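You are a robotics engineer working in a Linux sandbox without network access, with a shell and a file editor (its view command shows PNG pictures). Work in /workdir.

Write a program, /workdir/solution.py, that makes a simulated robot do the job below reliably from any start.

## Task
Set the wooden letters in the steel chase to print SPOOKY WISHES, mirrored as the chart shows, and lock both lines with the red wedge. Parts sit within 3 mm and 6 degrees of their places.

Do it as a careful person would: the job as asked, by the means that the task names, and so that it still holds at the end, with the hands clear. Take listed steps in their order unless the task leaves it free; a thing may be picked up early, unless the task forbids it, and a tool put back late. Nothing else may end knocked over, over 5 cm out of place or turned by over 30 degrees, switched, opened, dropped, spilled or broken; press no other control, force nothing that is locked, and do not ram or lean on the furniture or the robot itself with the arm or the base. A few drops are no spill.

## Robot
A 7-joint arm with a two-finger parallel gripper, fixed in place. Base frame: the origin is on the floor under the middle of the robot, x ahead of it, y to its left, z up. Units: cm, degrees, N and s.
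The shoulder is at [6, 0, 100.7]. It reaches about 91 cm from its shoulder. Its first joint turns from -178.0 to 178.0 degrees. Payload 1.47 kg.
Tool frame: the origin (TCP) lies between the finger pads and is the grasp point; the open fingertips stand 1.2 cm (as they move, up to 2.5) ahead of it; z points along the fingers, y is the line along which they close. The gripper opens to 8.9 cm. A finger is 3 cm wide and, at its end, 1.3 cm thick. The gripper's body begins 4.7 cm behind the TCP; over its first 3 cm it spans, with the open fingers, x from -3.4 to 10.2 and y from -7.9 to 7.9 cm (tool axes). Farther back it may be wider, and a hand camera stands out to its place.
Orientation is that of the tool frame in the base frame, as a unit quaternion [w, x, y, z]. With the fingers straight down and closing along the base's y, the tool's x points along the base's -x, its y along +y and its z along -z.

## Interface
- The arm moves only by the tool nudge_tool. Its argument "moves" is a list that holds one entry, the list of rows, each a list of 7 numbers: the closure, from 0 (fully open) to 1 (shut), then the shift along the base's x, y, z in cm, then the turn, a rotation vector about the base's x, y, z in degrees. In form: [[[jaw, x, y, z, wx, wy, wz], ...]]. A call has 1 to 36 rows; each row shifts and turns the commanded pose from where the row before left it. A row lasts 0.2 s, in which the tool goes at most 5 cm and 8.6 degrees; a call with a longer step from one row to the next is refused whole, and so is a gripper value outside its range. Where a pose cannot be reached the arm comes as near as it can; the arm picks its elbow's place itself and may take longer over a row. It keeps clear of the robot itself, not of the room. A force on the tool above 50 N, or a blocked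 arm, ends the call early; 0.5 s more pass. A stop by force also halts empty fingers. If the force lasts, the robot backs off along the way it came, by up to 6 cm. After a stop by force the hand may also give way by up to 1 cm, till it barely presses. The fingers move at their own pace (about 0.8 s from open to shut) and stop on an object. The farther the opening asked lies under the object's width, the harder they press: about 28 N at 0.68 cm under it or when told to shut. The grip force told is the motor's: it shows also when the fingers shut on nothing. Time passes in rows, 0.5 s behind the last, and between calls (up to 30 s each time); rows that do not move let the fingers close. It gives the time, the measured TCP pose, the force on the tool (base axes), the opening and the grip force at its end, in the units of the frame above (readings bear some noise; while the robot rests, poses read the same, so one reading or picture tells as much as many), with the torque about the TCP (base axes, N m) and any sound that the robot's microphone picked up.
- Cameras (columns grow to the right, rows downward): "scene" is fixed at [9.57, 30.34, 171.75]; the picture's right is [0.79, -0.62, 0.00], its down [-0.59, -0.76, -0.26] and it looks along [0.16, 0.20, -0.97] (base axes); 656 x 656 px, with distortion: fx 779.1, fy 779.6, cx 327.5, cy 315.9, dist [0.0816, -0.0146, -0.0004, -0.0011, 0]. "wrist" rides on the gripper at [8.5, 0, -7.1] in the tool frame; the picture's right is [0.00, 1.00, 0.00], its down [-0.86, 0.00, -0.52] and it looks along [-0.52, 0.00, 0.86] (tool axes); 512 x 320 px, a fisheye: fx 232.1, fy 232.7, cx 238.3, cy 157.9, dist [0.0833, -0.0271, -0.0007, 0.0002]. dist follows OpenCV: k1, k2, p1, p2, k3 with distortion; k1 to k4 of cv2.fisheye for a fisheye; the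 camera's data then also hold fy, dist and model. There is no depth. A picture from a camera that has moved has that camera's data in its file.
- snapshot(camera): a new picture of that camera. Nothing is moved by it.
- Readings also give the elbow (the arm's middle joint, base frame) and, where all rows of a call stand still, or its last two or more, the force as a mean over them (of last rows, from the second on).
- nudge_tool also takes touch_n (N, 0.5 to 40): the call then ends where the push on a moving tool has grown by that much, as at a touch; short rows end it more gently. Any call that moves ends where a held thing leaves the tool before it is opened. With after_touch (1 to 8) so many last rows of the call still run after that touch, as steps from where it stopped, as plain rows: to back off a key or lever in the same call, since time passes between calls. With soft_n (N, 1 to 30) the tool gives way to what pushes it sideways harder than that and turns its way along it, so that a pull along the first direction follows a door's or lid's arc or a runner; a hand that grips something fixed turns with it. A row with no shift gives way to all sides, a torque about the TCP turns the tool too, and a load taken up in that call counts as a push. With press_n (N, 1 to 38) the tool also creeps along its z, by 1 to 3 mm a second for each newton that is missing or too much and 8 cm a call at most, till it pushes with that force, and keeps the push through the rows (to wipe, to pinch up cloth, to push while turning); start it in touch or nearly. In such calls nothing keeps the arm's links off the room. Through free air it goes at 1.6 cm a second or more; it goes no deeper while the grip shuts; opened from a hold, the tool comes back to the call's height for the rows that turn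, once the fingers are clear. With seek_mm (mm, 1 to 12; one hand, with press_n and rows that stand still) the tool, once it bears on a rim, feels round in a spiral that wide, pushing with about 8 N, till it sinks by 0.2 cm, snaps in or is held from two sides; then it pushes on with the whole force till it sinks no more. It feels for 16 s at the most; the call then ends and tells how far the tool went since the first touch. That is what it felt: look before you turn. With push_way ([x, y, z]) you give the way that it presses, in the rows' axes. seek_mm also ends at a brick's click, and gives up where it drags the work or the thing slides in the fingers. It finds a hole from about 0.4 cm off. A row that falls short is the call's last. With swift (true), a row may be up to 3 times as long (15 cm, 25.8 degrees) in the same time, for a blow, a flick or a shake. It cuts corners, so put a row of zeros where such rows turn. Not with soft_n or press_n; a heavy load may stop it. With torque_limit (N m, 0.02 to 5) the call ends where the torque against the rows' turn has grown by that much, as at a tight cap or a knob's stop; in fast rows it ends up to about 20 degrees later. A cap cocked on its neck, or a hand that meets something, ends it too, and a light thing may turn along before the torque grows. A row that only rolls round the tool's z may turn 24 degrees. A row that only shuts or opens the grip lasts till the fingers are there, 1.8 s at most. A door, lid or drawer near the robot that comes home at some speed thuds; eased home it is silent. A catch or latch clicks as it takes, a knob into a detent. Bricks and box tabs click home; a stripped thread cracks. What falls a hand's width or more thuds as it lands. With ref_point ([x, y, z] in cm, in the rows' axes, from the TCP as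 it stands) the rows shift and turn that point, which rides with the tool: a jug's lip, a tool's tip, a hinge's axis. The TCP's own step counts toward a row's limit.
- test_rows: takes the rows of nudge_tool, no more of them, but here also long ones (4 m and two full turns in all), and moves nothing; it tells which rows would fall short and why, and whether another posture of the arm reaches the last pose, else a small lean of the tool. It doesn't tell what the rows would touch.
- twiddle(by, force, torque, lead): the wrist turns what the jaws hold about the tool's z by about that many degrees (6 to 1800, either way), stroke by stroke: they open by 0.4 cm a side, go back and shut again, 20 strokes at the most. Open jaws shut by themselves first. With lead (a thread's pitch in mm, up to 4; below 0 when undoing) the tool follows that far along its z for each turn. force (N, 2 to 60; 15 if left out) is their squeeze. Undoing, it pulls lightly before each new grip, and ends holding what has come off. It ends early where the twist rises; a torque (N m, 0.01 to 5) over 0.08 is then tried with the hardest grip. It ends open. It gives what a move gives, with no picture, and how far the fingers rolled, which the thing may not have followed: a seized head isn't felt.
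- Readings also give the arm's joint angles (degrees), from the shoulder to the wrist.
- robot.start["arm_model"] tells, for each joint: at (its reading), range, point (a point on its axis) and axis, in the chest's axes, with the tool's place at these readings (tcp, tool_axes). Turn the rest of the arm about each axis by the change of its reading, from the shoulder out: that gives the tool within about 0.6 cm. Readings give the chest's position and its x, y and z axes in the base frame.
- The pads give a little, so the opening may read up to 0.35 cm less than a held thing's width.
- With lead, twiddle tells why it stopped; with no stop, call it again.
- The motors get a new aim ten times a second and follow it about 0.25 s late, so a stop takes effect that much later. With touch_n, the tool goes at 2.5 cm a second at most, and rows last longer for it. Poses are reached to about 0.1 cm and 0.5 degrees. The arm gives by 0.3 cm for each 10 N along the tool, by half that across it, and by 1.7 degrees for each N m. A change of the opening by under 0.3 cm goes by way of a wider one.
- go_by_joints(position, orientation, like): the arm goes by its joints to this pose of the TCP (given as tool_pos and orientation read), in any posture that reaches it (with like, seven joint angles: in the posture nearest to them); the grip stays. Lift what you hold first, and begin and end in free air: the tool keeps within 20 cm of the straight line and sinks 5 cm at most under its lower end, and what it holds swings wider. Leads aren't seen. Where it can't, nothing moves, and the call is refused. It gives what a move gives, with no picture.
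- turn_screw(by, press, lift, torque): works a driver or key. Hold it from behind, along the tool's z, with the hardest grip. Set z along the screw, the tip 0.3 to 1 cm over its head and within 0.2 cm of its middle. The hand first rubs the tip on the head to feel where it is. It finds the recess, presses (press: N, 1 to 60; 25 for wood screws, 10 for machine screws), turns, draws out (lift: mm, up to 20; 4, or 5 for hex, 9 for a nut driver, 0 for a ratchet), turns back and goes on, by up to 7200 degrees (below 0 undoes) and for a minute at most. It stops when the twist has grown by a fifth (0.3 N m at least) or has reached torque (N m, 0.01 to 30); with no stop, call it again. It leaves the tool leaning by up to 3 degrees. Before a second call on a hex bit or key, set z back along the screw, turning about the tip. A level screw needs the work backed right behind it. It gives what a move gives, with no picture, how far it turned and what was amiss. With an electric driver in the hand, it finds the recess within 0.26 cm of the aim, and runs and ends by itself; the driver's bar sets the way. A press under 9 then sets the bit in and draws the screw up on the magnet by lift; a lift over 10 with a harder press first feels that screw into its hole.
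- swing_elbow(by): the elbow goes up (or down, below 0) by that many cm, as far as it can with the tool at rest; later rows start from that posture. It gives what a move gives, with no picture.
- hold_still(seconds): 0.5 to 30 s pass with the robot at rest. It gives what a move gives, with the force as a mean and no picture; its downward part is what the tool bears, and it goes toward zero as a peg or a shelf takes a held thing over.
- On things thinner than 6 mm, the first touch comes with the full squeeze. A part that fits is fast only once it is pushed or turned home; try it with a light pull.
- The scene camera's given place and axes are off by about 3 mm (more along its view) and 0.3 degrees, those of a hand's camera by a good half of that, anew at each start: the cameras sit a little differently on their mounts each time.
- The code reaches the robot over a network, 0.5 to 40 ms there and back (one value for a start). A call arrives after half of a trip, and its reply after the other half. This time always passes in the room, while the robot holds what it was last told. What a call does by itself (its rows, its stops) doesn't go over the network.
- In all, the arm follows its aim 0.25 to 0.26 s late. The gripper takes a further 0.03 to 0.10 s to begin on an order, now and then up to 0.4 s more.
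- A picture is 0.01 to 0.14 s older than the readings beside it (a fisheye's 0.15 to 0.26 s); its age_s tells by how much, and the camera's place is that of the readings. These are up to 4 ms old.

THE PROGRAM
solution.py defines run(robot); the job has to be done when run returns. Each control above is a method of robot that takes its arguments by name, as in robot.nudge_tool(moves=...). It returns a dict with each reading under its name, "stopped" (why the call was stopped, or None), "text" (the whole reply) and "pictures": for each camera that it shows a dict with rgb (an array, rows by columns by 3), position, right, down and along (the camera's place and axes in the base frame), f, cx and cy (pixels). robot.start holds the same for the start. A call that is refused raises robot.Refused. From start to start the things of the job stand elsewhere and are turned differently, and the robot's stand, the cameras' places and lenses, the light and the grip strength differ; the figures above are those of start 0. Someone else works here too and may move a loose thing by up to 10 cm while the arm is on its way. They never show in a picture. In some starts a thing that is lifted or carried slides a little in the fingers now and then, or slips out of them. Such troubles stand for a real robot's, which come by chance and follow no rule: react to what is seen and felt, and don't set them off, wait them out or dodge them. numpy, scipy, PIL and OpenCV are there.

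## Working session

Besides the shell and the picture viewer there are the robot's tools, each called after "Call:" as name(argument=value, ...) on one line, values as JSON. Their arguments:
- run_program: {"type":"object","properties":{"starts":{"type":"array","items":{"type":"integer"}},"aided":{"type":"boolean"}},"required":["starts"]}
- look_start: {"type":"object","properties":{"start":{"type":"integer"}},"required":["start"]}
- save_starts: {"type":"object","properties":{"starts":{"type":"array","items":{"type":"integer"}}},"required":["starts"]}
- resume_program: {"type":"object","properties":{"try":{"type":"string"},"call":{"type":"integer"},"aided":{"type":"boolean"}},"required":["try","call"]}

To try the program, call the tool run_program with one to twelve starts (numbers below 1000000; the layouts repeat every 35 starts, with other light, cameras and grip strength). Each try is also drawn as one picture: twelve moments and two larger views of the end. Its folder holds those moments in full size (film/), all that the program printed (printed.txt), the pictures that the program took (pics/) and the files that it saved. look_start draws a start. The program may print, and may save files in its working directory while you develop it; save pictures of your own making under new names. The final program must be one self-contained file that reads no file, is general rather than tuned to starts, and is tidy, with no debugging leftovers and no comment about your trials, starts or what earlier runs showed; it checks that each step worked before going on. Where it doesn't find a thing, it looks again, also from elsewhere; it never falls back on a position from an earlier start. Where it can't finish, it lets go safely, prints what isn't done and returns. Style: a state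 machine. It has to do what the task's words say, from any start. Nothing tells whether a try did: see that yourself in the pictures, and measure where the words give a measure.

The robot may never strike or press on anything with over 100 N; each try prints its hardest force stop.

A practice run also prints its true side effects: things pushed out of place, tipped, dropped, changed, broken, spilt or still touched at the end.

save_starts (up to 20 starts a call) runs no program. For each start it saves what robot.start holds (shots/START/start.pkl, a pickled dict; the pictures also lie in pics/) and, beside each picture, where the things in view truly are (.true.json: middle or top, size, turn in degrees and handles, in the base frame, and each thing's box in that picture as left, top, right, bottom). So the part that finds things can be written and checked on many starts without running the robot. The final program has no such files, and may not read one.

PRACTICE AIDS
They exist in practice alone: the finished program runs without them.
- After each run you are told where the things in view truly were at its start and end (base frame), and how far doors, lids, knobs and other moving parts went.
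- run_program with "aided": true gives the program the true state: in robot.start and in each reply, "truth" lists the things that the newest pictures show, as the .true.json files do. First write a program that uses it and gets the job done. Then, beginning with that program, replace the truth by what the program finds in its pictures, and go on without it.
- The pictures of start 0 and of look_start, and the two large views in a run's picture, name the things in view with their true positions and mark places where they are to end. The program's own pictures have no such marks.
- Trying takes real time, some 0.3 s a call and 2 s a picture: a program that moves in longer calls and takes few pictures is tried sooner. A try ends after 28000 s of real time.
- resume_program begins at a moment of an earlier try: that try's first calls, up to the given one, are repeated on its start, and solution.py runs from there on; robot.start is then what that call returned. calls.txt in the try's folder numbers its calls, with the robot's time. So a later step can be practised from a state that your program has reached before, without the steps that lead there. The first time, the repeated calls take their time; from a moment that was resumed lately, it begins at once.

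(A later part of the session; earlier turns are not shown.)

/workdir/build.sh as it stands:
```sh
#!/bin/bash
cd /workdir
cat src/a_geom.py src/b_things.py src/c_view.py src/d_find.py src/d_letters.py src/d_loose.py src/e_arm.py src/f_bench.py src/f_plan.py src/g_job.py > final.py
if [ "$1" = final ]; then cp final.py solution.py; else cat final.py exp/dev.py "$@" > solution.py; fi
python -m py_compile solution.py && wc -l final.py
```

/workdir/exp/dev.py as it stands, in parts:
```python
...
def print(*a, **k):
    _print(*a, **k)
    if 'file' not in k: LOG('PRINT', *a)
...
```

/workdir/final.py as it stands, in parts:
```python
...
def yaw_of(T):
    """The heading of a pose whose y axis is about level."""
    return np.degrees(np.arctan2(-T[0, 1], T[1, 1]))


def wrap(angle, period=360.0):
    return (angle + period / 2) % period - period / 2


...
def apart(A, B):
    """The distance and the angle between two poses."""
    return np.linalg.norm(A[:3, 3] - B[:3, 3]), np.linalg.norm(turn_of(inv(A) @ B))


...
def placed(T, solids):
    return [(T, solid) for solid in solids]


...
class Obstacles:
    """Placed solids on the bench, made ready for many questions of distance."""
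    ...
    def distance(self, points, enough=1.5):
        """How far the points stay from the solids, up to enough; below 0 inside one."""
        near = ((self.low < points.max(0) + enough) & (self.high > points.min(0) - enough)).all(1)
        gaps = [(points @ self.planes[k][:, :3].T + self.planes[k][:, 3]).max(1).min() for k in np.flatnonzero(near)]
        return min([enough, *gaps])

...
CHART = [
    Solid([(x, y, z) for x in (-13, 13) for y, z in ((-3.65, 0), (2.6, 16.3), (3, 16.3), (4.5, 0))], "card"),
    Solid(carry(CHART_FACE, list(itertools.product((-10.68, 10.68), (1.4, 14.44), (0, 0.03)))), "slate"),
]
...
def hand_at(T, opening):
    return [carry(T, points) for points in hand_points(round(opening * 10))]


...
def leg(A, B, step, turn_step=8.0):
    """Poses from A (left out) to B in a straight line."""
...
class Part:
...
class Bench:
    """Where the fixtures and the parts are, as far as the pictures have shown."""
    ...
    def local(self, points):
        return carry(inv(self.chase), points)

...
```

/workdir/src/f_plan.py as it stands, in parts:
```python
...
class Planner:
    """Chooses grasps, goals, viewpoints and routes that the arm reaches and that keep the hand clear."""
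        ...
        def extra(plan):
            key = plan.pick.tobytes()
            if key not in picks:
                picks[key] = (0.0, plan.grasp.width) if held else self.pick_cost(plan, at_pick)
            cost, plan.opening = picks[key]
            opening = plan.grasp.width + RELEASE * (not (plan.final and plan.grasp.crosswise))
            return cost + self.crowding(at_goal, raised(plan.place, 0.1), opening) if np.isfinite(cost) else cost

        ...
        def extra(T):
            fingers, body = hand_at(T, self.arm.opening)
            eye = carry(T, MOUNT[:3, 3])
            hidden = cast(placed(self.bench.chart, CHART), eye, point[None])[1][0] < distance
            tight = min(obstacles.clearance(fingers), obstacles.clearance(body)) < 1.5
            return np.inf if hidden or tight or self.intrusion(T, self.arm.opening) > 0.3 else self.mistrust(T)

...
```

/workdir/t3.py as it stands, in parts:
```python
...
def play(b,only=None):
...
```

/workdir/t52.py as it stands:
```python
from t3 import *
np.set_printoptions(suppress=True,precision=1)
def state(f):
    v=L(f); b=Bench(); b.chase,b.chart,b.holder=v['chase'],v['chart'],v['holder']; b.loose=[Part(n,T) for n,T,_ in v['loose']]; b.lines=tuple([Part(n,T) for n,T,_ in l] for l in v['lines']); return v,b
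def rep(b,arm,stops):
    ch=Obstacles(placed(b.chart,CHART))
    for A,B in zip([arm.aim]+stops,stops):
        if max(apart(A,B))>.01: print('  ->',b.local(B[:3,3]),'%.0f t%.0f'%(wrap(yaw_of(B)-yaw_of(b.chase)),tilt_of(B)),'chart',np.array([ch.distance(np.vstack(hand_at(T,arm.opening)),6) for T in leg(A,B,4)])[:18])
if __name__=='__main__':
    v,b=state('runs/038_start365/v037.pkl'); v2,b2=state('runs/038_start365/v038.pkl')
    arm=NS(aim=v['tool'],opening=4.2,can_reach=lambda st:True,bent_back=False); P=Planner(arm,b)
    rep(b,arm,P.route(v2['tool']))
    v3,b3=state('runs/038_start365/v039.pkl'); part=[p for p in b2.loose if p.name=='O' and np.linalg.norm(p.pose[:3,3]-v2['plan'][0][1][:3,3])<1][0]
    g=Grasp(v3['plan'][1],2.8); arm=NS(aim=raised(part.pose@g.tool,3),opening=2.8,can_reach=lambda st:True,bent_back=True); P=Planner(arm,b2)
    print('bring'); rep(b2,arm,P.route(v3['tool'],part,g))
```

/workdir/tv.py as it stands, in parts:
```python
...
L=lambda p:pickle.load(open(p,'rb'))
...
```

```bash
cd /workdir && cat > t60.py <<'E'
from t52 import *
WW=L('worlds.pkl'); _c=cheapest; _r=Planner.route; cur=[]
def cheapest(options,extra,accept):
    r=_c(options,extra,accept)
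    if len(options)>1000 and isinstance(options[0][1],list) and cur and r is not None:
        top=lambda st:max(T[2,3] for T in st); low=min(top(st) for _,st in options)
        if top(r)>low+2:
            alt=_c([o for o in options if top(o[1])<low+1.5],extra,accept); base=min(c for c,_ in options)
            for st in (r,alt):
                if st is None: print('no low way'); continue
                c=[c for c,s in options if s is st][0]; print(cur[0].name,'effort %.0f hazard %.0f'%(c-base,extra(st))); 
                P=cur[1]; ch=Obstacles(placed(b.chart,CHART))
                for A,B in zip([P.arm.aim]+st,st):
                    if max(apart(A,B))>.01: print('    ',b.local(B[:3,3]),'%.0f'%wrap(yaw_of(B)-yaw_of(b.chase)),'chart %.1f'%min(ch.distance(hand_at(T,2.8)[1],6) for T in leg(A,B,2)))
    return r
def route(self,goal,part=None,grasp=None):
    if part is None: return [goal]
    cur[:]=[part,self]; return _r(self,goal,part,grasp)
Planner.route=route
import t3; t3.cheapest=cheapest
for s in map(int,sys.argv[1:]):
    b=Bench(); b.chase,b.chart,b.holder,loose=WW[s]; b.loose=[Part(n,T) for n,T,_ in loose]; Planner.route.__globals__; _r.__globals__['cheapest']=cheapest
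    print(s,b.local(b.chart[:3,3]),play(b),flush=True)
E
python t60.py 7 > a1.txt & python t60.py 31 > a2.txt; wait; cat a1.txt a2.txt | cut -c1-150
```

```text
S effort 21 hazard 8
     [36.   0.5 10.3] -75 chart 6.0
     [-5.4  0.5 10.3] -180 chart 5.6
     [-5.4 -2.4  7.8] -180 chart 6.0
S effort 3 hazard 645
     [40.5 -8.3  7.8] -75 chart 6.0
     [-5.4  0.5  7.8] -75 chart 2.8
     [-5.4  0.5  7.8] -180 chart 2.7
     [-5.4 -2.4  7.8] -180 chart 6.0
7 [-12.2  10.9  -0. ] 13: S|0 h7 r5s
O effort 14 hazard 10
     [36.   0.5 10.3] -56 chart 6.0
     [ 8.2  2.1 10.3] -90 chart 3.9
     [0.2 2.1 7.8] -90 chart 3.3
O effort 12 hazard 13
     [36.   0.5  9. ] -56 chart 6.0
     [ 8.2 -3.   9. ] -90 chart 6.0
     [8.2 2.1 9. ] -90 chart 3.4
     [0.2 2.1 7.8] -90 chart 3.3
W effort 16 hazard 5
     [36.   9.9 10.3] 23 chart 6.0
     [ 5.1  0.5 10.3] 0 chart 2.9
     [ 5.1 -2.4  7.8] 0 chart 4.9
W effort 12 hazard 1389
     [42.7  9.9  7.8] 23 chart 6.0
     [42.7 -3.   7.8] 23 chart 6.0
     [13.1 -2.4  7.8] 0 chart 6.0
     [ 5.1 -2.4  7.8] 0 chart 5.5
31 [-7.9 11.6 -0. ] 14: Ox20 h7, W|0 h7, S|0 h5, S>matx60
```

```bash
cd /workdir && ./build.sh final && cmp final.py solution.py && awk 'length>120{print "long",NR}' solution.py; python -m pyflakes solution.py 2>&1 | head; grep -nE "open\(|pickle|truth|import os|TODO|debug|start [0-9]|layout|trial" solution.py | head; sed -n '/    def route(self/,/^# ---.*the job/p' solution.py; rm -rf src_041; cp -r src src_041; cp solution.py solution_final_v2.py
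```

```text
2053 final.py
python3.13: No module named pyflakes
    def route(self, goal, part=None, grasp=None):
        """The stops on a short, clear way from where the tool is to the goal, with the part that it holds."""
        bench, start, opening = self.bench, self.arm.aim, self.arm.opening
        obstacles, (along, back) = Obstacles(bench.scene(part)), bench.chase[:3, :2].T
        load = [] if grasp is None else [carry(inv(grasp.tool), points_of(part.name))]

        def overhang(T, spread):
            """How far the load is out towards the bench's edge, plus the spread of a fall from its height."""
            middles = [bench.local(carry(T, points.mean(0))) for points in load]
            return sum(max(0.0, max(FRONT - y, x - SIDE) + spread * height ** 2) for x, y, height in middles)

        def room(T):
            """The least clearance, how near the hand is to the chart, and how far it or its load strays off the mat."""
            carried = [carry(T, points) - SAG * Z for points in load]
            near = min(obstacles.clearance(points) for points in hand_at(T, opening) + carried)
            return near, self.brushing(T, opening, 2.8), self.intrusion(T, opening) + overhang(T, 0)

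        ends, known = [(T, *room(T)) for T in (start, goal)], {}

        def hazard(T):
            """What it costs to pass here. The hand keeps a cm off everything; near an end, nearly as much as there."""
            near, brushing, astray = room(T)
            for ease, cost in ((0.15, 0), (0.03, 150)):
                needed, excused, allowed = 1.0, 0.0, 0.0
                for end, near_there, brushing_there, astray_there in ends:
                    away = ease * np.dot(apart(T, end), (1, 0.15))
                    needed, excused = min(needed, near_there + away), max(excused, brushing_there - away)
                    allowed = max(allowed, astray_there + min(0, 1 - 2 * away))
                if near > needed - 0.08 and astray < allowed + 0.2:
                    return cost + 2 * max(0.0, brushing - excused) + 0.6 * overhang(T, 0.08)
            return np.inf

        def leg_hazard(A, B):
            key = (A.tobytes(), B.tobytes())
            if key not in known:
                known[key] = summed(map(hazard, leg(A, B, 1.2, 6)[::-1])) if max(apart(A, B)) > 0.01 else 0.0
            return known[key]

        def exits(T):
            """Steps away from an end of the way: none, off the chart's side, to the bench's edge or in from it."""
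            x, y, _ = bench.local(T[:3, 3])
            aside, ahead = pose(8 * along), pose(-back * max(0.0, y + 3))
            inward = pose(back * max(0.0, FRONT + 5 - y) - along * max(0.0, x - SIDE + 5))
            return [T], [aside @ T], [ahead @ T], [aside @ T, ahead @ aside @ T], [pose(-3 * back) @ T], [inward @ T]

        def effort(stops):
            """The length of a way. With a part in the fingers height counts too: if it slips, it falls farther."""
            length = sum(apart(A, B)[0] for A, B in zip([start] + stops, stops))
            return length + 5 * len(load) * max(T[2, 3] for T in stops)

        ways = []
        for lift, out, home in itertools.product((0, 1.2, 2.5, 5, 9, 14, 20), exits(start), exits(goal)):
            high = [raised(T, max(start[2, 3], goal[2, 3]) + lift - T[2, 3]) for T in (start, *out, *home[::-1], goal)]
            leaving, arriving = high[:len(out) + 1], high[len(out) + 1:]
            turned, shifted = pose(leaving[-1][:3, 3], goal[:3, :3]), pose(arriving[0][:3, 3], start[:3, :3])
            ways += [[*high, goal], [*out, leaving[-1], arriving[0], *home[::-1], goal], [*high[1:-1], goal],
                     [*leaving, turned, *arriving, goal], [*leaving, shifted, *arriving, goal]]
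        best = cheapest([(effort(stops), stops) for stops in ways],
                        lambda stops: summed(map(leg_hazard, [start] + stops, stops)),
                        lambda stops: self.reachable(*stops))
        if best is None:
            raise Trouble("there is no clear way for the hand")
        return best


# ---------------------------------------------------------------- the job
```

Call:
run_program(starts=[400,401,402,403,404,405,406,407,408,409,410,411])

```text
start 400: the program ran to its end; ended at 886 s after 467 calls; force stops 0; side effects: none; picture: runs/041_start400/film.png
truly, at the start (base frame, cm): letter s block middle [47.8, 38.7, 76.2], turned 92.0 degrees; letter p block middle [31.0, 43.2, 76.2], turned -128.0 degrees; letter o block middle [38.7, 47.9, 76.2], turned 168.0 degrees; letter o block middle [31.2, 29.9, 76.2], turned 174.0 degrees; letter k block middle [27.4, 34.8, 76.2], turned 60.0 degrees; letter y block middle [23.8, 54.1, 76.2], turned 162.0 degrees; letter w block middle [25.2, 45.4, 76.2], turned 19.0 degrees; letter i block middle [31.0, 55.5, 76.2], turned 161.0 degrees; letter s block middle [18.5, 46.6, 76.2], turned 88.0 degrees; letter h block middle [28.2, 58.9, 76.2], turned -55.0 degrees; letter e block middle [21.6, 38.4, 76.2], turned 43.0 degrees; letter s block middle [39.1, 33.4, 76.2], turned 21.0 degrees; locking wedge middle [36.3, 39.6, 77.0], turned 94.0 degrees; desk lamp middle [63.9, 56.2, 97.8], turned 135.0 degrees; pen pot middle [44.9, 56.9, 79.9], turned 135.0 degrees; desk lamp switch middle [55.5, 54.4, 77.2], slid to -0.0 (shut 0.0, open 0.2)
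truly, at the end (base frame, cm): letter s block middle [7.5, 57.5, 76.7], turned -45.0 degrees; letter p block middle [16.9, 54.8, 76.7], turned -45.0 degrees; letter o block middle [15.5, 56.2, 76.7], turned 135.0 degrees; letter o block middle [14.0, 57.7, 76.7], turned -45.0 degrees; letter k block middle [12.4, 59.2, 76.7], turned -45.0 degrees; letter y block middle [10.9, 60.8, 76.7], turned -45.0 degrees; letter w block middle [14.4, 50.5, 76.7], turned -45.0 degrees; letter i block middle [12.9, 52.1, 76.7], turned -45.0 degrees; letter s block middle [11.8, 53.2, 76.7], turned -45.0 degrees; letter h block middle [10.3, 54.7, 76.7], turned 135.0 degrees; letter e block middle [8.8, 56.2, 76.7], turned -45.0 degrees; letter s block middle [18.2, 53.4, 76.7], turned -45.0 degrees; locking wedge middle [7.8, 60.4, 77.5], turned 135.0 degrees; type chart middle [14.1, 68.3, 83.1], turned -45.0 degrees; pen pot middle [44.9, 56.9, 79.9], turned 135.0 degrees; mounted word stamp middle [35.2, 82.3, 76.1], turned 177.0 degrees
truly, parts that move: desk lamp switch slides from 0 (shut) to 2 (open) mm: -0 at the start, -0 to -0 on the way, -0 at the end
bring: stopped in row 9: the held thing left the tool
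SPOOKY WISHES is set and locked.

start 401: the program ran to its end; ended at 749 s after 439 calls; force stops 0; side effects: none; picture: runs/041_start401/film.png
truly, at the start (base frame, cm): letter s block middle [37.4, 25.3, 76.2], turned -129.0 degrees; letter p block middle [32.1, 49.6, 76.2], turned -170.0 degrees; letter o block middle [38.5, 32.3, 76.2], turned -64.0 degrees; letter o block middle [28.0, 31.1, 76.2], turned -101.0 degrees; letter k block middle [54.1, 34.4, 76.2], turned -59.0 degrees; letter y block middle [47.0, 33.1, 76.2], turned 92.0 degrees; letter w block middle [20.4, 38.0, 76.2], turned 33.0 degrees; letter i block middle [42.6, 49.7, 76.2], turned -129.0 degrees; letter s block middle [57.9, 26.2, 76.2], turned 49.0 degrees; letter h block middle [27.8, 39.8, 76.2], turned 15.0 degrees; letter e block middle [35.7, 42.8, 76.2], turned 9.0 degrees; letter s block middle [33.1, 34.9, 76.2], turned -14.0 degrees; locking wedge middle [43.3, 13.6, 77.0], turned 38.0 degrees
truly, at the end (base frame, cm): letter s block middle [25.2, 46.3, 76.7], turned -45.0 degrees; letter p block middle [23.9, 47.7, 76.7], turned -45.0 degrees; letter o block middle [21.0, 50.6, 76.7], turned -45.0 degrees; letter o block middle [22.5, 49.1, 76.7], turned -45.0 degrees; letter k block middle [19.5, 52.2, 76.7], turned -46.0 degrees; letter y block middle [17.9, 53.7, 76.7], turned -45.0 degrees; letter w block middle [21.5, 43.5, 76.7], turned -45.0 degrees; letter i block middle [19.9, 45.0, 76.7], turned -45.0 degrees; letter s block middle [14.5, 50.5, 76.7], turned -45.0 degrees; letter h block middle [17.3, 47.6, 76.7], turned 135.0 degrees; letter e block middle [15.9, 49.1, 76.7], turned -45.0 degrees; letter s block middle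 [18.8, 46.1, 76.7], turned -45.0 degrees; locking wedge middle [15.0, 53.4, 77.5], turned 135.0 degrees; type chart middle [18.9, 64.7, 83.1], turned -37.0 degrees; pen pot middle [52.0, 49.9, 79.9], turned 135.0 degrees; mounted word stamp middle [42.2, 75.3, 76.1], turned 177.0 degrees
truly, parts that move: desk lamp switch slides from 0 (shut) to 2 (open) mm: -0 at the start, -0 to -0 on the way, -0 at the end
grasp: the fingers did not close on O
SPOOKY WISHES is set and locked.

start 402: the program ran to its end; ended at 635 s after 405 calls; force stops 0; side effects: none; picture: runs/041_start402/film.png
truly, at the start (base frame, cm): letter s block middle [20.6, 47.8, 76.2], turned -23.0 degrees; letter p block middle [9.2, 53.2, 76.2], turned -20.0 degrees; letter o block middle [33.4, 44.0, 76.2], turned 179.0 degrees; letter o block middle [31.2, 54.6, 76.2], turned -125.0 degrees; letter k block middle [26.9, 58.8, 76.2], turned 101.0 degrees; letter y block middle [29.6, 29.6, 76.2], turned 146.0 degrees; letter w block middle [26.5, 44.8, 76.2], turned 13.0 degrees; letter i block middle [41.5, 43.8, 76.2], turned 171.0 degrees; letter s block middle [18.2, 54.8, 76.2], turned -16.0 degrees; letter h block middle [24.4, 54.2, 76.2], turned -133.0 degrees; letter e block middle [39.2, 49.9, 76.2], turned 122.0 degrees; letter s block middle [13.5, 48.1, 76.2], turned -157.0 degrees; locking wedge middle [20.0, 39.2, 77.0], turned 40.0 degrees; desk lamp middle [56.9, 63.2, 97.8], turned 135.0 degrees
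truly, at the end (base frame, cm): letter s block middle [11.1, 60.5, 76.7], turned -45.0 degrees; letter p block middle [9.8, 61.8, 76.7], turned -45.0 degrees; letter o block middle [6.9, 64.8, 76.7], turned 135.0 degrees; letter o block middle [8.4, 63.2, 76.7], turned -45.0 degrees; letter k block middle [5.3, 66.3, 76.7], turned -45.0 degrees; letter y block middle [3.8, 67.8, 76.7], turned -45.0 degrees; letter w block middle [7.3, 57.6, 76.7], turned -45.0 degrees; letter i block middle [5.8, 59.2, 76.7], turned 135.0 degrees; letter s block middle [4.7, 60.3, 76.7], turned -45.0 degrees; letter h block middle [3.3, 61.8, 76.7], turned -45.0 degrees; letter e block middle [1.7, 63.3, 76.7], turned -45.0 degrees; letter s block middle [0.4, 64.5, 76.7], turned -45.0 degrees; locking wedge middle [0.8, 67.5, 77.5], turned 135.0 degrees; type chart middle [14.3, 76.3, 83.1], turned -31.0 degrees; pen pot middle [37.8, 64.0, 79.9], turned 135.0 degrees; mounted word stamp middle [28.1, 89.4, 76.1], turned 177.0 degrees
truly, parts that move: desk lamp switch slides from 0 (shut) to 2 (open) mm: -0 at the start, -0 to -0 on the way, -0 at the end
SPOOKY WISHES is set and locked.

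start 403: the program ran to its end; ended at 609 s after 370 calls; force stops 0; side effects: none; picture: runs/041_start403/film.png
truly, at the start (base frame, cm): letter s block middle [29.2, 55.6, 76.2], turned -55.0 degrees; letter p block middle [27.1, 41.4, 76.2], turned -34.0 degrees; letter o block middle [36.3, 48.4, 76.2], turned -68.0 degrees; letter o block middle [15.0, 55.6, 76.2], turned 9.0 degrees; letter k block middle [39.2, 34.0, 76.2], turned -45.0 degrees; letter y block middle [25.2, 45.8, 76.2], turned -38.0 degrees; letter w block middle [41.1, 42.2, 76.2], turned 99.0 degrees; letter i block middle [30.7, 44.3, 76.2], turned 82.0 degrees; letter s block middle [13.0, 49.0, 76.2], turned 168.0 degrees; letter h block middle [28.3, 61.8, 76.2], turned -127.0 degrees; letter e block middle [22.8, 38.5, 76.2], turned 68.0 degrees; letter s block middle [23.7, 57.8, 76.2], turned -75.0 degrees; locking wedge middle [26.7, 50.8, 77.0], turned -127.0 degrees; type chart middle [15.3, 74.0, 83.1], turned -23.0 degrees; pen pot middle [37.8, 64.0, 79.9], turned 135.0 degrees
truly, at the end (base frame, cm): letter s block middle [11.1, 60.5, 76.7], turned -45.0 degrees; letter p block middle [9.8, 61.8, 76.7], turned -45.0 degrees; letter o block middle [6.9, 64.8, 76.7], turned 135.0 degrees; letter o block middle [8.4, 63.3, 76.7], turned 135.0 degrees; letter k block middle [5.4, 66.3, 76.7], turned -45.0 degrees; letter y block middle [3.8, 67.8, 76.7], turned -45.0 degrees; letter w block middle [7.3, 57.6, 76.7], turned -45.0 degrees; letter i block middle [5.8, 59.2, 76.7], turned 135.0 degrees; letter s block middle [4.7, 60.3, 76.7], turned -45.0 degrees; letter h block middle [3.2, 61.7, 76.7], turned -45.0 degrees; letter e block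 middle [1.7, 63.3, 76.7], turned -45.0 degrees; letter s block middle [0.4, 64.6, 76.7], turned -45.0 degrees; locking wedge middle [0.7, 67.5, 77.5], turned -45.0 degrees; type chart middle [15.3, 74.0, 83.1], turned -23.0 degrees; pen pot middle [37.8, 64.0, 79.9], turned 135.0 degrees; swing lid middle [38.5, 84.5, 88.7], turned to 0.0 degrees (shut 0.0, open 80.0)
truly, parts that move: desk lamp switch slides from 0 (shut) to 2 (open) mm: -0 at the start, -0 to -0 on the way, -0 at the end; swing lid turns from 0 (shut) to 80 (open) degrees: 0 at the start, 0 to 0 on the way, 0 at the end
SPOOKY WISHES is set and locked.

start 404: the program ran to its end; ended at 801 s after 466 calls; force stops 0; side effects: none; picture: runs/041_start404/film.png
truly, at the start (base frame, cm): letter s block middle [42.6, 59.0, 76.2], turned -49.0 degrees; letter p block middle [26.2, 49.4, 76.2], turned 103.0 degrees; letter o block middle [40.4, 33.9, 76.2], turned 78.0 degrees; letter o block middle [41.1, 51.0, 76.2], turned -74.0 degrees; letter k block middle [51.8, 44.8, 76.2], turned 68.0 degrees; letter y block middle [46.2, 55.1, 76.2], turned -19.0 degrees; letter w block middle [33.4, 44.4, 76.2], turned -130.0 degrees; letter i block middle [32.3, 50.3, 76.2], turned -31.0 degrees; letter s block middle [43.1, 45.5, 76.2], turned 143.0 degrees; letter h block middle [34.1, 65.2, 76.2], turned 64.0 degrees; letter e block middle [26.1, 58.0, 76.2], turned -143.0 degrees; letter s block middle [31.3, 60.2, 76.2], turned -123.0 degrees; locking wedge middle [44.9, 39.9, 77.4], turned -45.0 degrees
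truly, at the end (base frame, cm): letter s block middle [11.1, 68.1, 76.7], turned -45.0 degrees; letter p block middle [20.4, 65.3, 76.7], turned -45.0 degrees; letter o block middle [17.5, 68.3, 76.7], turned 135.0 degrees; letter o block middle [19.0, 66.8, 76.7], turned -45.0 degrees; letter k block middle [16.0, 69.8, 76.7], turned -45.0 degrees; letter y block middle [14.4, 71.3, 76.7], turned -45.0 degrees; letter w block middle [18.0, 61.2, 76.7], turned -45.0 degrees; letter i block middle [16.4, 62.7, 76.7], turned -45.0 degrees; letter s block middle [21.8, 64.1, 76.7], turned -45.0 degrees; letter h block middle [13.9, 65.3, 76.7], turned 135.0 degrees; letter e block middle [12.3, 66.8, 76.7], turned -45.0 degrees; letter s block middle [15.3, 63.8, 76.7], turned -45.0 degrees; locking wedge middle [11.5, 71.0, 77.5], turned -45.0 degrees; type chart middle [20.6, 77.8, 83.1], turned -42.0 degrees; pen pot middle [48.4, 67.5, 79.9], turned 135.0 degrees; eraser middle [53.0, 75.7, 75.6], turned 155.0 degrees
truly, parts that move: desk lamp switch slides from 0 (shut) to 2 (open) mm: -0 at the start, -0 to -0 on the way, -0 at the end; swing lid turns from 0 (shut) to 80 (open) degrees: 0 at the start, 0 to 0 on the way, 0 at the end
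grasp: stopped in row 5: the held thing left the tool
SPOOKY WISHES is set and locked.

start 405: the program ran to its end; ended at 647 s after 410 calls; force stops 0; side effects: none; picture: runs/041_start405/film.png
truly, at the start (base frame, cm): letter s block middle [53.3, 38.4, 76.2], turned 118.0 degrees; letter p block middle [32.9, 36.4, 76.2], turned -86.0 degrees; letter o block middle [42.1, 52.0, 76.2], turned 138.0 degrees; letter o block middle [27.3, 63.4, 76.2], turned 155.0 degrees; letter k block middle [42.0, 36.5, 76.2], turned 38.0 degrees; letter y block middle [35.9, 58.3, 76.2], turned -173.0 degrees; letter w block middle [37.4, 47.1, 76.2], turned -31.0 degrees; letter i block middle [49.0, 47.3, 76.2], turned 1.0 degrees; letter s block middle [38.7, 40.9, 76.2], turned 16.0 degrees; letter h block middle [43.5, 44.2, 76.2], turned -27.0 degrees; letter e block middle [27.8, 49.7, 76.2], turned -90.0 degrees; letter s block middle [20.6, 49.0, 76.2], turned 106.0 degrees; locking wedge middle [41.3, 23.0, 75.8], turned 81.0 degrees; desk lamp middle [67.5, 59.7, 97.8], turned 135.0 degrees; pen pot middle [48.4, 60.5, 79.9], turned 135.0 degrees
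truly, at the end (base frame, cm): letter s block middle [11.0, 61.1, 76.7], turned -45.0 degrees; letter p block middle [20.4, 58.3, 76.7], turned -45.0 degrees; letter o block middle [17.5, 61.2, 76.7], turned 135.0 degrees; letter o block middle [19.0, 59.7, 76.7], turned 135.0 degrees; letter k block middle [16.0, 62.8, 76.7], turned -45.0 degrees; letter y block middle [14.5, 64.3, 76.7], turned -45.0 degrees; letter w block middle [17.9, 54.1, 76.7], turned -45.0 degrees; letter i block middle [16.4, 55.6, 76.7], turned 135.0 degrees; letter s block middle [21.7, 57.0, 76.7], turned -45.0 degrees; letter h block middle [13.8, 58.2, 76.7], turned -45.0 degrees; letter e block middle [12.4, 59.7, 76.7], turned -45.0 degrees; letter s block middle [15.3, 56.7, 76.7], turned -45.0 degrees; locking wedge middle [11.5, 64.0, 77.5], turned -45.0 degrees; type chart middle [15.0, 76.0, 83.1], turned -25.0 degrees; pen pot middle [48.4, 60.5, 79.9], turned 135.0 degrees; mounted word stamp middle [38.7, 85.9, 76.1], turned 177.0 degrees
truly, parts that move: desk lamp switch slides from 0 (shut) to 2 (open) mm: -0 at the start, -0 to -0 on the way, -0 at the end
SPOOKY WISHES is set and locked.

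start 406: the program ran to its end; ended at 681 s after 417 calls; force stops 0; side effects: none; picture: runs/041_start406/film.png
truly, at the start (base frame, cm): letter s block middle [44.4, 51.8, 76.2], turned -77.0 degrees; letter p block middle [27.5, 42.3, 76.2], turned 29.0 degrees; letter o block middle [38.6, 38.6, 76.2], turned -134.0 degrees; letter o block middle [38.5, 48.3, 76.2], turned 56.0 degrees; letter k block middle [22.9, 46.0, 76.2], turned 89.0 degrees; letter y block middle [37.5, 61.7, 76.2], turned 94.0 degrees; letter w block middle [34.6, 42.6, 76.2], turned -133.0 degrees; letter i block middle [46.7, 39.0, 76.2], turned 102.0 degrees; letter s block middle [27.1, 49.2, 76.2], turned 72.0 degrees; letter h block middle [36.2, 30.1, 76.2], turned -136.0 degrees; letter e block middle [33.0, 37.1, 76.2], turned 145.0 degrees; letter s block middle [33.0, 49.9, 76.2], turned 59.0 degrees; locking wedge middle [55.2, 37.4, 77.0], turned -32.0 degrees
truly, at the end (base frame, cm): letter s block middle [21.7, 56.9, 76.7], turned -45.0 degrees; letter p block middle [20.4, 58.3, 76.7], turned -45.0 degrees; letter o block middle [17.5, 61.2, 76.7], turned -45.0 degrees; letter o block middle [19.0, 59.7, 76.7], turned 135.0 degrees; letter k block middle [16.0, 62.8, 76.7], turned -45.0 degrees; letter y block middle [14.4, 64.3, 76.7], turned -45.0 degrees; letter w block middle [17.9, 54.1, 76.7], turned -45.0 degrees; letter i block middle [16.4, 55.6, 76.7], turned 135.0 degrees; letter s block middle [15.3, 56.8, 76.7], turned -45.0 degrees; letter h block middle [13.8, 58.2, 76.7], turned -45.0 degrees; letter e block middle [12.4, 59.7, 76.7], turned -45.0 degrees; letter s block middle [11.0, 61.0, 76.7], turned -45.0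 degrees; locking wedge middle [11.5, 64.0, 77.5], turned -45.0 degrees; type chart middle [20.1, 72.0, 83.1], turned -20.0 degrees; pen pot middle [48.4, 60.5, 79.9], turned 135.0 degrees; mounted word stamp middle [38.7, 85.9, 76.1], turned 177.0 degrees
truly, parts that move: desk lamp switch slides from 0 (shut) to 2 (open) mm: -0 at the start, -0 to -0 on the way, -0 at the end
SPOOKY WISHES is set and locked.

start 407: the program ran to its end; ended at 670 s after 1174 calls; force stops 0; side effects: none; picture: runs/041_start407/film.png
truly, at the start (base frame, cm): letter s block middle [49.7, 51.3, 76.2], turned -167.0 degrees; letter p block middle [25.3, 57.9, 76.2], turned -159.0 degrees; letter o block middle [36.8, 69.3, 76.2], turned 25.0 degrees; letter o block middle [32.4, 41.2, 76.2], turned -29.0 degrees; letter k block middle [28.0, 48.7, 76.2], turned 100.0 degrees; letter y block middle [30.3, 71.5, 76.2], turned 154.0 degrees; letter w block middle [32.7, 54.1, 76.2], turned 70.0 degrees; letter i block middle [23.7, 51.4, 76.2], turned -101.0 degrees; letter s block middle [31.8, 60.9, 76.2], turned 138.0 degrees; letter h block middle [15.2, 58.2, 76.2], turned 105.0 degrees; letter e block middle [23.8, 67.8, 76.2], turned 69.0 degrees; letter s block middle [37.3, 45.3, 76.2], turned 156.0 degrees; locking wedge middle [41.4, 43.5, 77.4], turned -45.0 degrees; pen pot middle [44.9, 71.1, 79.9], turned 135.0 degrees; desk lamp middle [63.9, 70.3, 97.8], turned 135.0 degrees
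truly, at the end (base frame, cm): letter s block middle [7.5, 71.6, 76.7], turned -45.0 degrees; letter p block middle [16.9, 68.9, 76.7], turned -45.0 degrees; letter o block middle [15.5, 70.4, 76.7], turned 135.0 degrees; letter o block middle [14.0, 71.8, 76.7], turned -45.0 degrees; letter k block middle [12.4, 73.3, 76.7], turned -45.0 degrees; letter y block middle [10.9, 74.9, 76.7], turned -45.0 degrees; letter w block middle [14.4, 64.7, 76.7], turned -45.0 degrees; letter i block middle [12.9, 66.2, 76.7], turned -45.0 degrees; letter s block middle [11.8, 67.3, 76.7], turned -45.0 degrees; letter h block middle [10.3, 68.8, 76.7], turned 135.0 degrees; letter e block middle [8.8, 70.3, 76.7], turned -45.0 degrees; letter s block middle [18.2, 67.6, 76.7], turned -45.0 degrees; locking wedge middle [8.0, 74.6, 77.5], turned -45.0 degrees; type chart middle [10.2, 86.3, 83.1], turned -20.0 degrees; pen pot middle [44.9, 71.1, 79.9], turned 135.0 degrees; mounted word stamp middle [35.2, 96.5, 76.1], turned 177.0 degrees
truly, parts that move: desk lamp switch slides from 0 (shut) to 2 (open) mm: -0 at the start, -0 to -0 on the way, -0 at the end
SPOOKY WISHES is set and locked.

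start 408: the program ran to its end; ended at 649 s after 413 calls; force stops 0; side effects: none; picture: runs/041_start408/film.png
truly, at the start (base frame, cm): letter s block middle [29.3, 48.0, 76.2], turned -47.0 degrees; letter p block middle [31.0, 55.0, 76.2], turned 170.0 degrees; letter o block middle [50.9, 47.9, 76.2], turned 99.0 degrees; letter o block middle [38.0, 61.4, 76.2], turned -67.0 degrees; letter k block middle [27.4, 68.7, 76.2], turned -22.0 degrees; letter y block middle [42.6, 55.8, 76.2], turned -147.0 degrees; letter w block middle [18.2, 54.7, 76.2], turned 138.0 degrees; letter i block middle [36.5, 67.6, 76.2], turned -145.0 degrees; letter s block middle [31.4, 71.8, 76.2], turned -107.0 degrees; letter h block middle [36.2, 46.8, 76.2], turned -93.0 degrees; letter e block middle [29.0, 60.8, 76.2], turned 39.0 degrees; letter s block middle [32.4, 41.8, 76.2], turned -57.0 degrees; locking wedge middle [44.9, 39.9, 77.4], turned -45.0 degrees
truly, at the end (base frame, cm): letter s block middle [11.0, 68.1, 76.7], turned -45.0 degrees; letter p block middle [20.5, 65.4, 76.7], turned -45.0 degrees; letter o block middle [17.5, 68.3, 76.7], turned -45.0 degrees; letter o block middle [19.0, 66.8, 76.7], turned -45.0 degrees; letter k block middle [16.0, 69.8, 76.7], turned -45.0 degrees; letter y block middle [14.4, 71.4, 76.7], turned -45.0 degrees; letter w block middle [18.0, 61.2, 76.7], turned -45.0 degrees; letter i block middle [16.4, 62.7, 76.7], turned -45.0 degrees; letter s block middle [15.3, 63.8, 76.7], turned -45.0 degrees; letter h block middle [13.8, 65.3, 76.7], turned -45.0 degrees; letter e block middle [12.4, 66.8, 76.7], turned -45.0 degrees; letter s block middle [21.7, 64.0, 76.7], turned -45.0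 degrees; locking wedge middle [11.4, 71.1, 77.5], turned -45.0 degrees; type chart middle [17.9, 83.0, 83.1], turned -32.0 degrees; pen pot middle [48.4, 67.5, 79.9], turned 135.0 degrees; mounted word stamp middle [38.7, 93.0, 76.1], turned 177.0 degrees
truly, parts that move: desk lamp switch slides from 0 (shut) to 2 (open) mm: -0 at the start, -0 to -0 on the way, -0 at the end
SPOOKY WISHES is set and locked.

start 409: the program ran to its end; ended at 599 s after 383 calls; force stops 0; side effects: none; picture: runs/041_start409/film.png
truly, at the start (base frame, cm): letter s block middle [51.3, 53.2, 76.2], turned -113.0 degrees; letter p block middle [47.8, 46.6, 76.2], turned -11.0 degrees; letter o block middle [59.3, 42.9, 76.2], turned 173.0 degrees; letter o block middle [57.5, 53.6, 76.2], turned 32.0 degrees; letter k block middle [60.6, 29.9, 76.2], turned -42.0 degrees; letter y block middle [48.2, 35.6, 76.2], turned 24.0 degrees; letter w block middle [42.8, 41.0, 76.2], turned 41.0 degrees; letter i block middle [48.9, 60.2, 76.2], turned -25.0 degrees; letter s block middle [40.5, 47.2, 76.2], turned 128.0 degrees; letter h block middle [34.1, 46.4, 76.2], turned 153.0 degrees; letter e block middle [37.8, 53.0, 76.2], turned -160.0 degrees; letter s block middle [56.5, 46.8, 76.2], turned -78.0 degrees; locking wedge middle [66.8, 38.5, 77.0], turned -39.0 degrees; type chart middle [36.0, 73.3, 83.1], turned -26.0 degrees
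truly, at the end (base frame, cm): letter s block middle [25.2, 61.0, 76.7], turned -45.0 degrees; letter p block middle [34.6, 58.3, 76.7], turned -45.0 degrees; letter o block middle [31.7, 61.2, 76.7], turned -45.0 degrees; letter o block middle [33.1, 59.7, 76.7], turned 135.0 degrees; letter k block middle [30.1, 62.8, 76.7], turned -45.0 degrees; letter y block middle [28.6, 64.3, 76.7], turned -45.0 degrees; letter w block middle [32.1, 54.1, 76.7], turned -45.0 degrees; letter i block middle [30.6, 55.7, 76.7], turned -45.0 degrees; letter s block middle [29.4, 56.7, 76.7], turned -45.0 degrees; letter h block middle [28.0, 58.3, 76.7], turned -45.0 degrees; letter e block middle [26.5, 59.8, 76.7], turned -45.0 degrees; letter s block middle [35.9, 57.0, 76.7], turned -45.0 degrees; locking wedge middle [25.7, 63.9, 77.5], turned -45.0 degrees; type chart middle [36.0, 73.3, 83.1], turned -26.0 degrees; pen pot middle [62.6, 60.5, 79.9], turned 135.0 degrees; mounted word stamp middle [52.9, 85.9, 76.1], turned 177.0 degrees
truly, parts that move: desk lamp switch slides from 0 (shut) to 2 (open) mm: -0 at the start, -0 to -0 on the way, -0 at the end
SPOOKY WISHES is set and locked.

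start 410: the program ran to its end; ended at 1117 s after 620 calls; force stops 0; side effects: none; picture: runs/041_start410/film.png
truly, at the start (base frame, cm): letter s block middle [43.7, 45.3, 76.2], turned 21.0 degrees; letter p block middle [36.8, 63.2, 76.2], turned 172.0 degrees; letter o block middle [36.1, 55.6, 76.2], turned -21.0 degrees; letter o block middle [40.2, 51.3, 76.2], turned -8.0 degrees; letter k block middle [40.2, 34.6, 76.2], turned -159.0 degrees; letter y block middle [51.0, 48.1, 76.2], turned -61.0 degrees; letter w block middle [38.1, 40.7, 76.2], turned -28.0 degrees; letter i block middle [43.7, 30.0, 76.2], turned 65.0 degrees; letter s block middle [40.5, 60.1, 76.2], turned -172.0 degrees; letter h block middle [47.1, 58.4, 76.2], turned 147.0 degrees; letter e block middle [36.4, 47.0, 76.2], turned -73.0 degrees; letter s block middle [28.5, 54.5, 76.2], turned 115.0 degrees; locking wedge middle [45.6, 40.5, 77.0], turned -38.0 degrees; pen pot middle [52.0, 64.0, 79.9], turned 135.0 degrees; desk lamp middle [71.0, 63.2, 97.8], turned 135.0 degrees
truly, at the end (base frame, cm): letter s block middle [25.3, 60.5, 76.7], turned -45.0 degrees; letter p block middle [24.0, 61.8, 76.7], turned -45.0 degrees; letter o block middle [22.5, 63.2, 76.7], turned 135.0 degrees; letter o block middle [21.1, 64.8, 76.7], turned 135.0 degrees; letter k block middle [19.5, 66.3, 76.7], turned -45.0 degrees; letter y block middle [18.0, 67.8, 76.7], turned -45.0 degrees; letter w block middle [21.5, 57.6, 76.7], turned -45.0 degrees; letter i block middle [19.9, 59.2, 76.7], turned 135.0 degrees; letter s block middle [14.6, 64.6, 76.7], turned -46.0 degrees; letter h block middle [17.3, 61.7, 76.7], turned 135.0 degrees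; letter e block middle [15.8, 63.3, 76.7], turned -46.0 degrees; letter s block middle [18.8, 60.3, 76.7], turned -45.0 degrees; locking wedge middle [15.0, 67.5, 77.5], turned 135.0 degrees; type chart middle [23.9, 75.7, 83.1], turned -56.0 degrees; pen pot middle [52.0, 64.0, 79.9], turned 135.0 degrees; mounted word stamp middle [42.2, 89.4, 76.1], turned 177.0 degrees
truly, parts that move: desk lamp switch slides from 0 (shut) to 2 (open) mm: -0 at the start, -0 to -0 on the way, -0 at the end; swing lid turns from 0 (shut) to 80 (open) degrees: 0 at the start, 0 to 0 on the way, 0 at the end
bring: P has slipped
recover: stopped in row 1: the held thing left the tool
bring: stopped in row 8: the held thing left the tool
bring: stopped in row 17: the held thing left the tool
SPOOKY WISHES is set and locked.

start 411: the program ran to its end; ended at 556 s after 358 calls; force stops 0; side effects: none; picture: runs/041_start411/film.png
truly, at the start (base frame, cm): letter s block middle [40.0, 37.6, 76.2], turned 77.0 degrees; letter p block middle [60.3, 34.2, 76.2], turned 80.0 degrees; letter o block middle [54.3, 39.9, 76.2], turned -159.0 degrees; letter o block middle [44.7, 32.0, 76.2], turned -101.0 degrees; letter k block middle [36.1, 47.8, 76.2], turned -21.0 degrees; letter y block middle [37.1, 42.2, 76.2], turned 111.0 degrees; letter w block middle [48.2, 38.8, 76.2], turned -51.0 degrees; letter i block middle [53.7, 48.3, 76.2], turned -82.0 degrees; letter s block middle [40.0, 52.8, 76.2], turned -100.0 degrees; letter h block middle [44.4, 45.0, 76.2], turned 49.0 degrees; letter e block middle [48.4, 24.4, 76.2], turned -104.0 degrees; letter s block middle [46.6, 54.1, 76.2], turned 47.0 degrees; locking wedge middle [55.8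, 22.6, 77.0], turned -38.0 degrees; pen pot middle [59.0, 56.9, 79.9], turned 135.0 degrees; desk lamp middle [78.1, 56.2, 97.8], turned 135.0 degrees; desk lamp switch middle [69.7, 54.4, 77.2], slid to -0.0 (shut 0.0, open 0.2)
truly, at the end (base frame, cm): letter s block middle [32.4, 53.5, 76.7], turned -45.0 degrees; letter p block middle [31.0, 54.8, 76.7], turned -45.0 degrees; letter o block middle [28.1, 57.7, 76.7], turned -45.0 degrees; letter o block middle [29.6, 56.2, 76.7], turned -45.0 degrees; letter k block middle [26.6, 59.2, 76.7], turned -45.0 degrees; letter y block middle [25.1, 60.8, 76.7], turned -45.0 degrees; letter w block middle [28.5, 50.5, 76.7], turned -45.0 degrees; letter i block middle [27.0, 52.1, 76.7], turned -45.0 degrees; letter s block middle [25.9, 53.2, 76.7], turned -45.0 degrees; letter h block middle [24.5, 54.7, 76.7], turned 135.0 degrees; letter e block middle [22.9, 56.2, 76.7], turned -45.0 degrees; letter s block middle [21.6, 57.5, 76.7], turned -45.0 degrees; locking wedge middle [22.0, 60.4, 77.5], turned 135.0 degrees; type chart middle [34.4, 70.7, 83.1], turned -41.0 degrees; pen pot middle [59.0, 56.9, 79.9], turned 135.0 degrees; mounted word stamp middle [49.3, 82.3, 76.1], turned 177.0 degrees
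truly, parts that move: desk lamp switch slides from 0 (shut) to 2 (open) mm: -0 at the start, -0 to -0 on the way, -0 at the end; swing lid turns from 0 (shut) to 80 (open) degrees: 0 at the start, 0 to 0 on the way, 0 at the end
SPOOKY WISHES is set and locked.
```

View /workdir/runs/041_start410/film.png

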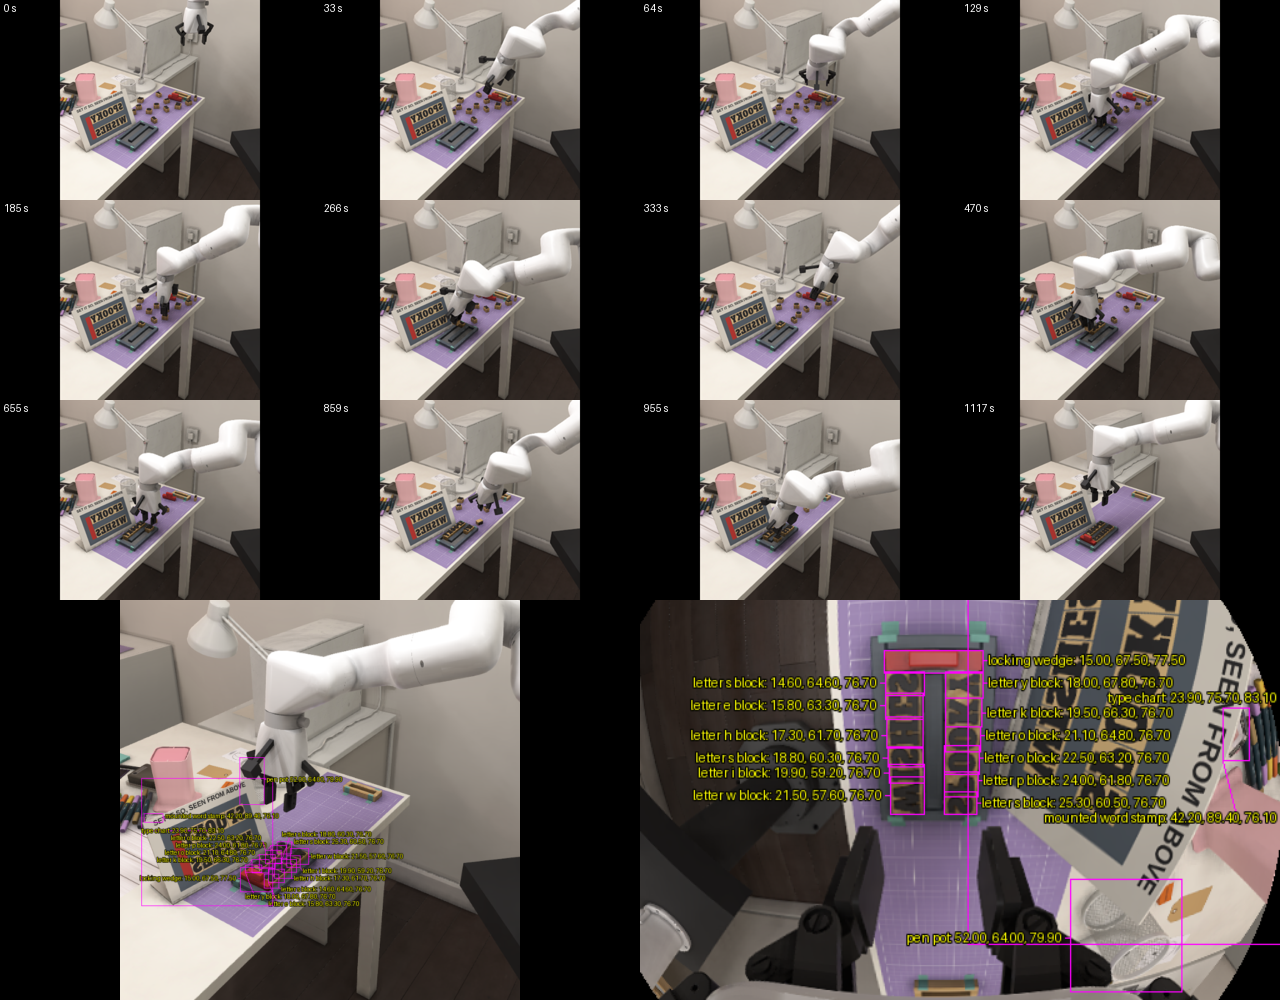

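```bash
cd /workdir && cmp solution.py solution_final_v2.py && ls runs/041_start410 && awk '{print $3}' runs/041_start407/calls.txt | sort | uniq -c | sort -rn | head -3; head -3 runs/041_start407/calls.txt | cut -c1-120; rm -rf runs/*/pics
```

```text
calls.txt
film
film.png
pics
printed.txt
solution.py
   1174 s
1 0.0 s snapshot
2 3.0 s go_by_joints
3 3.0 s snapshot
```

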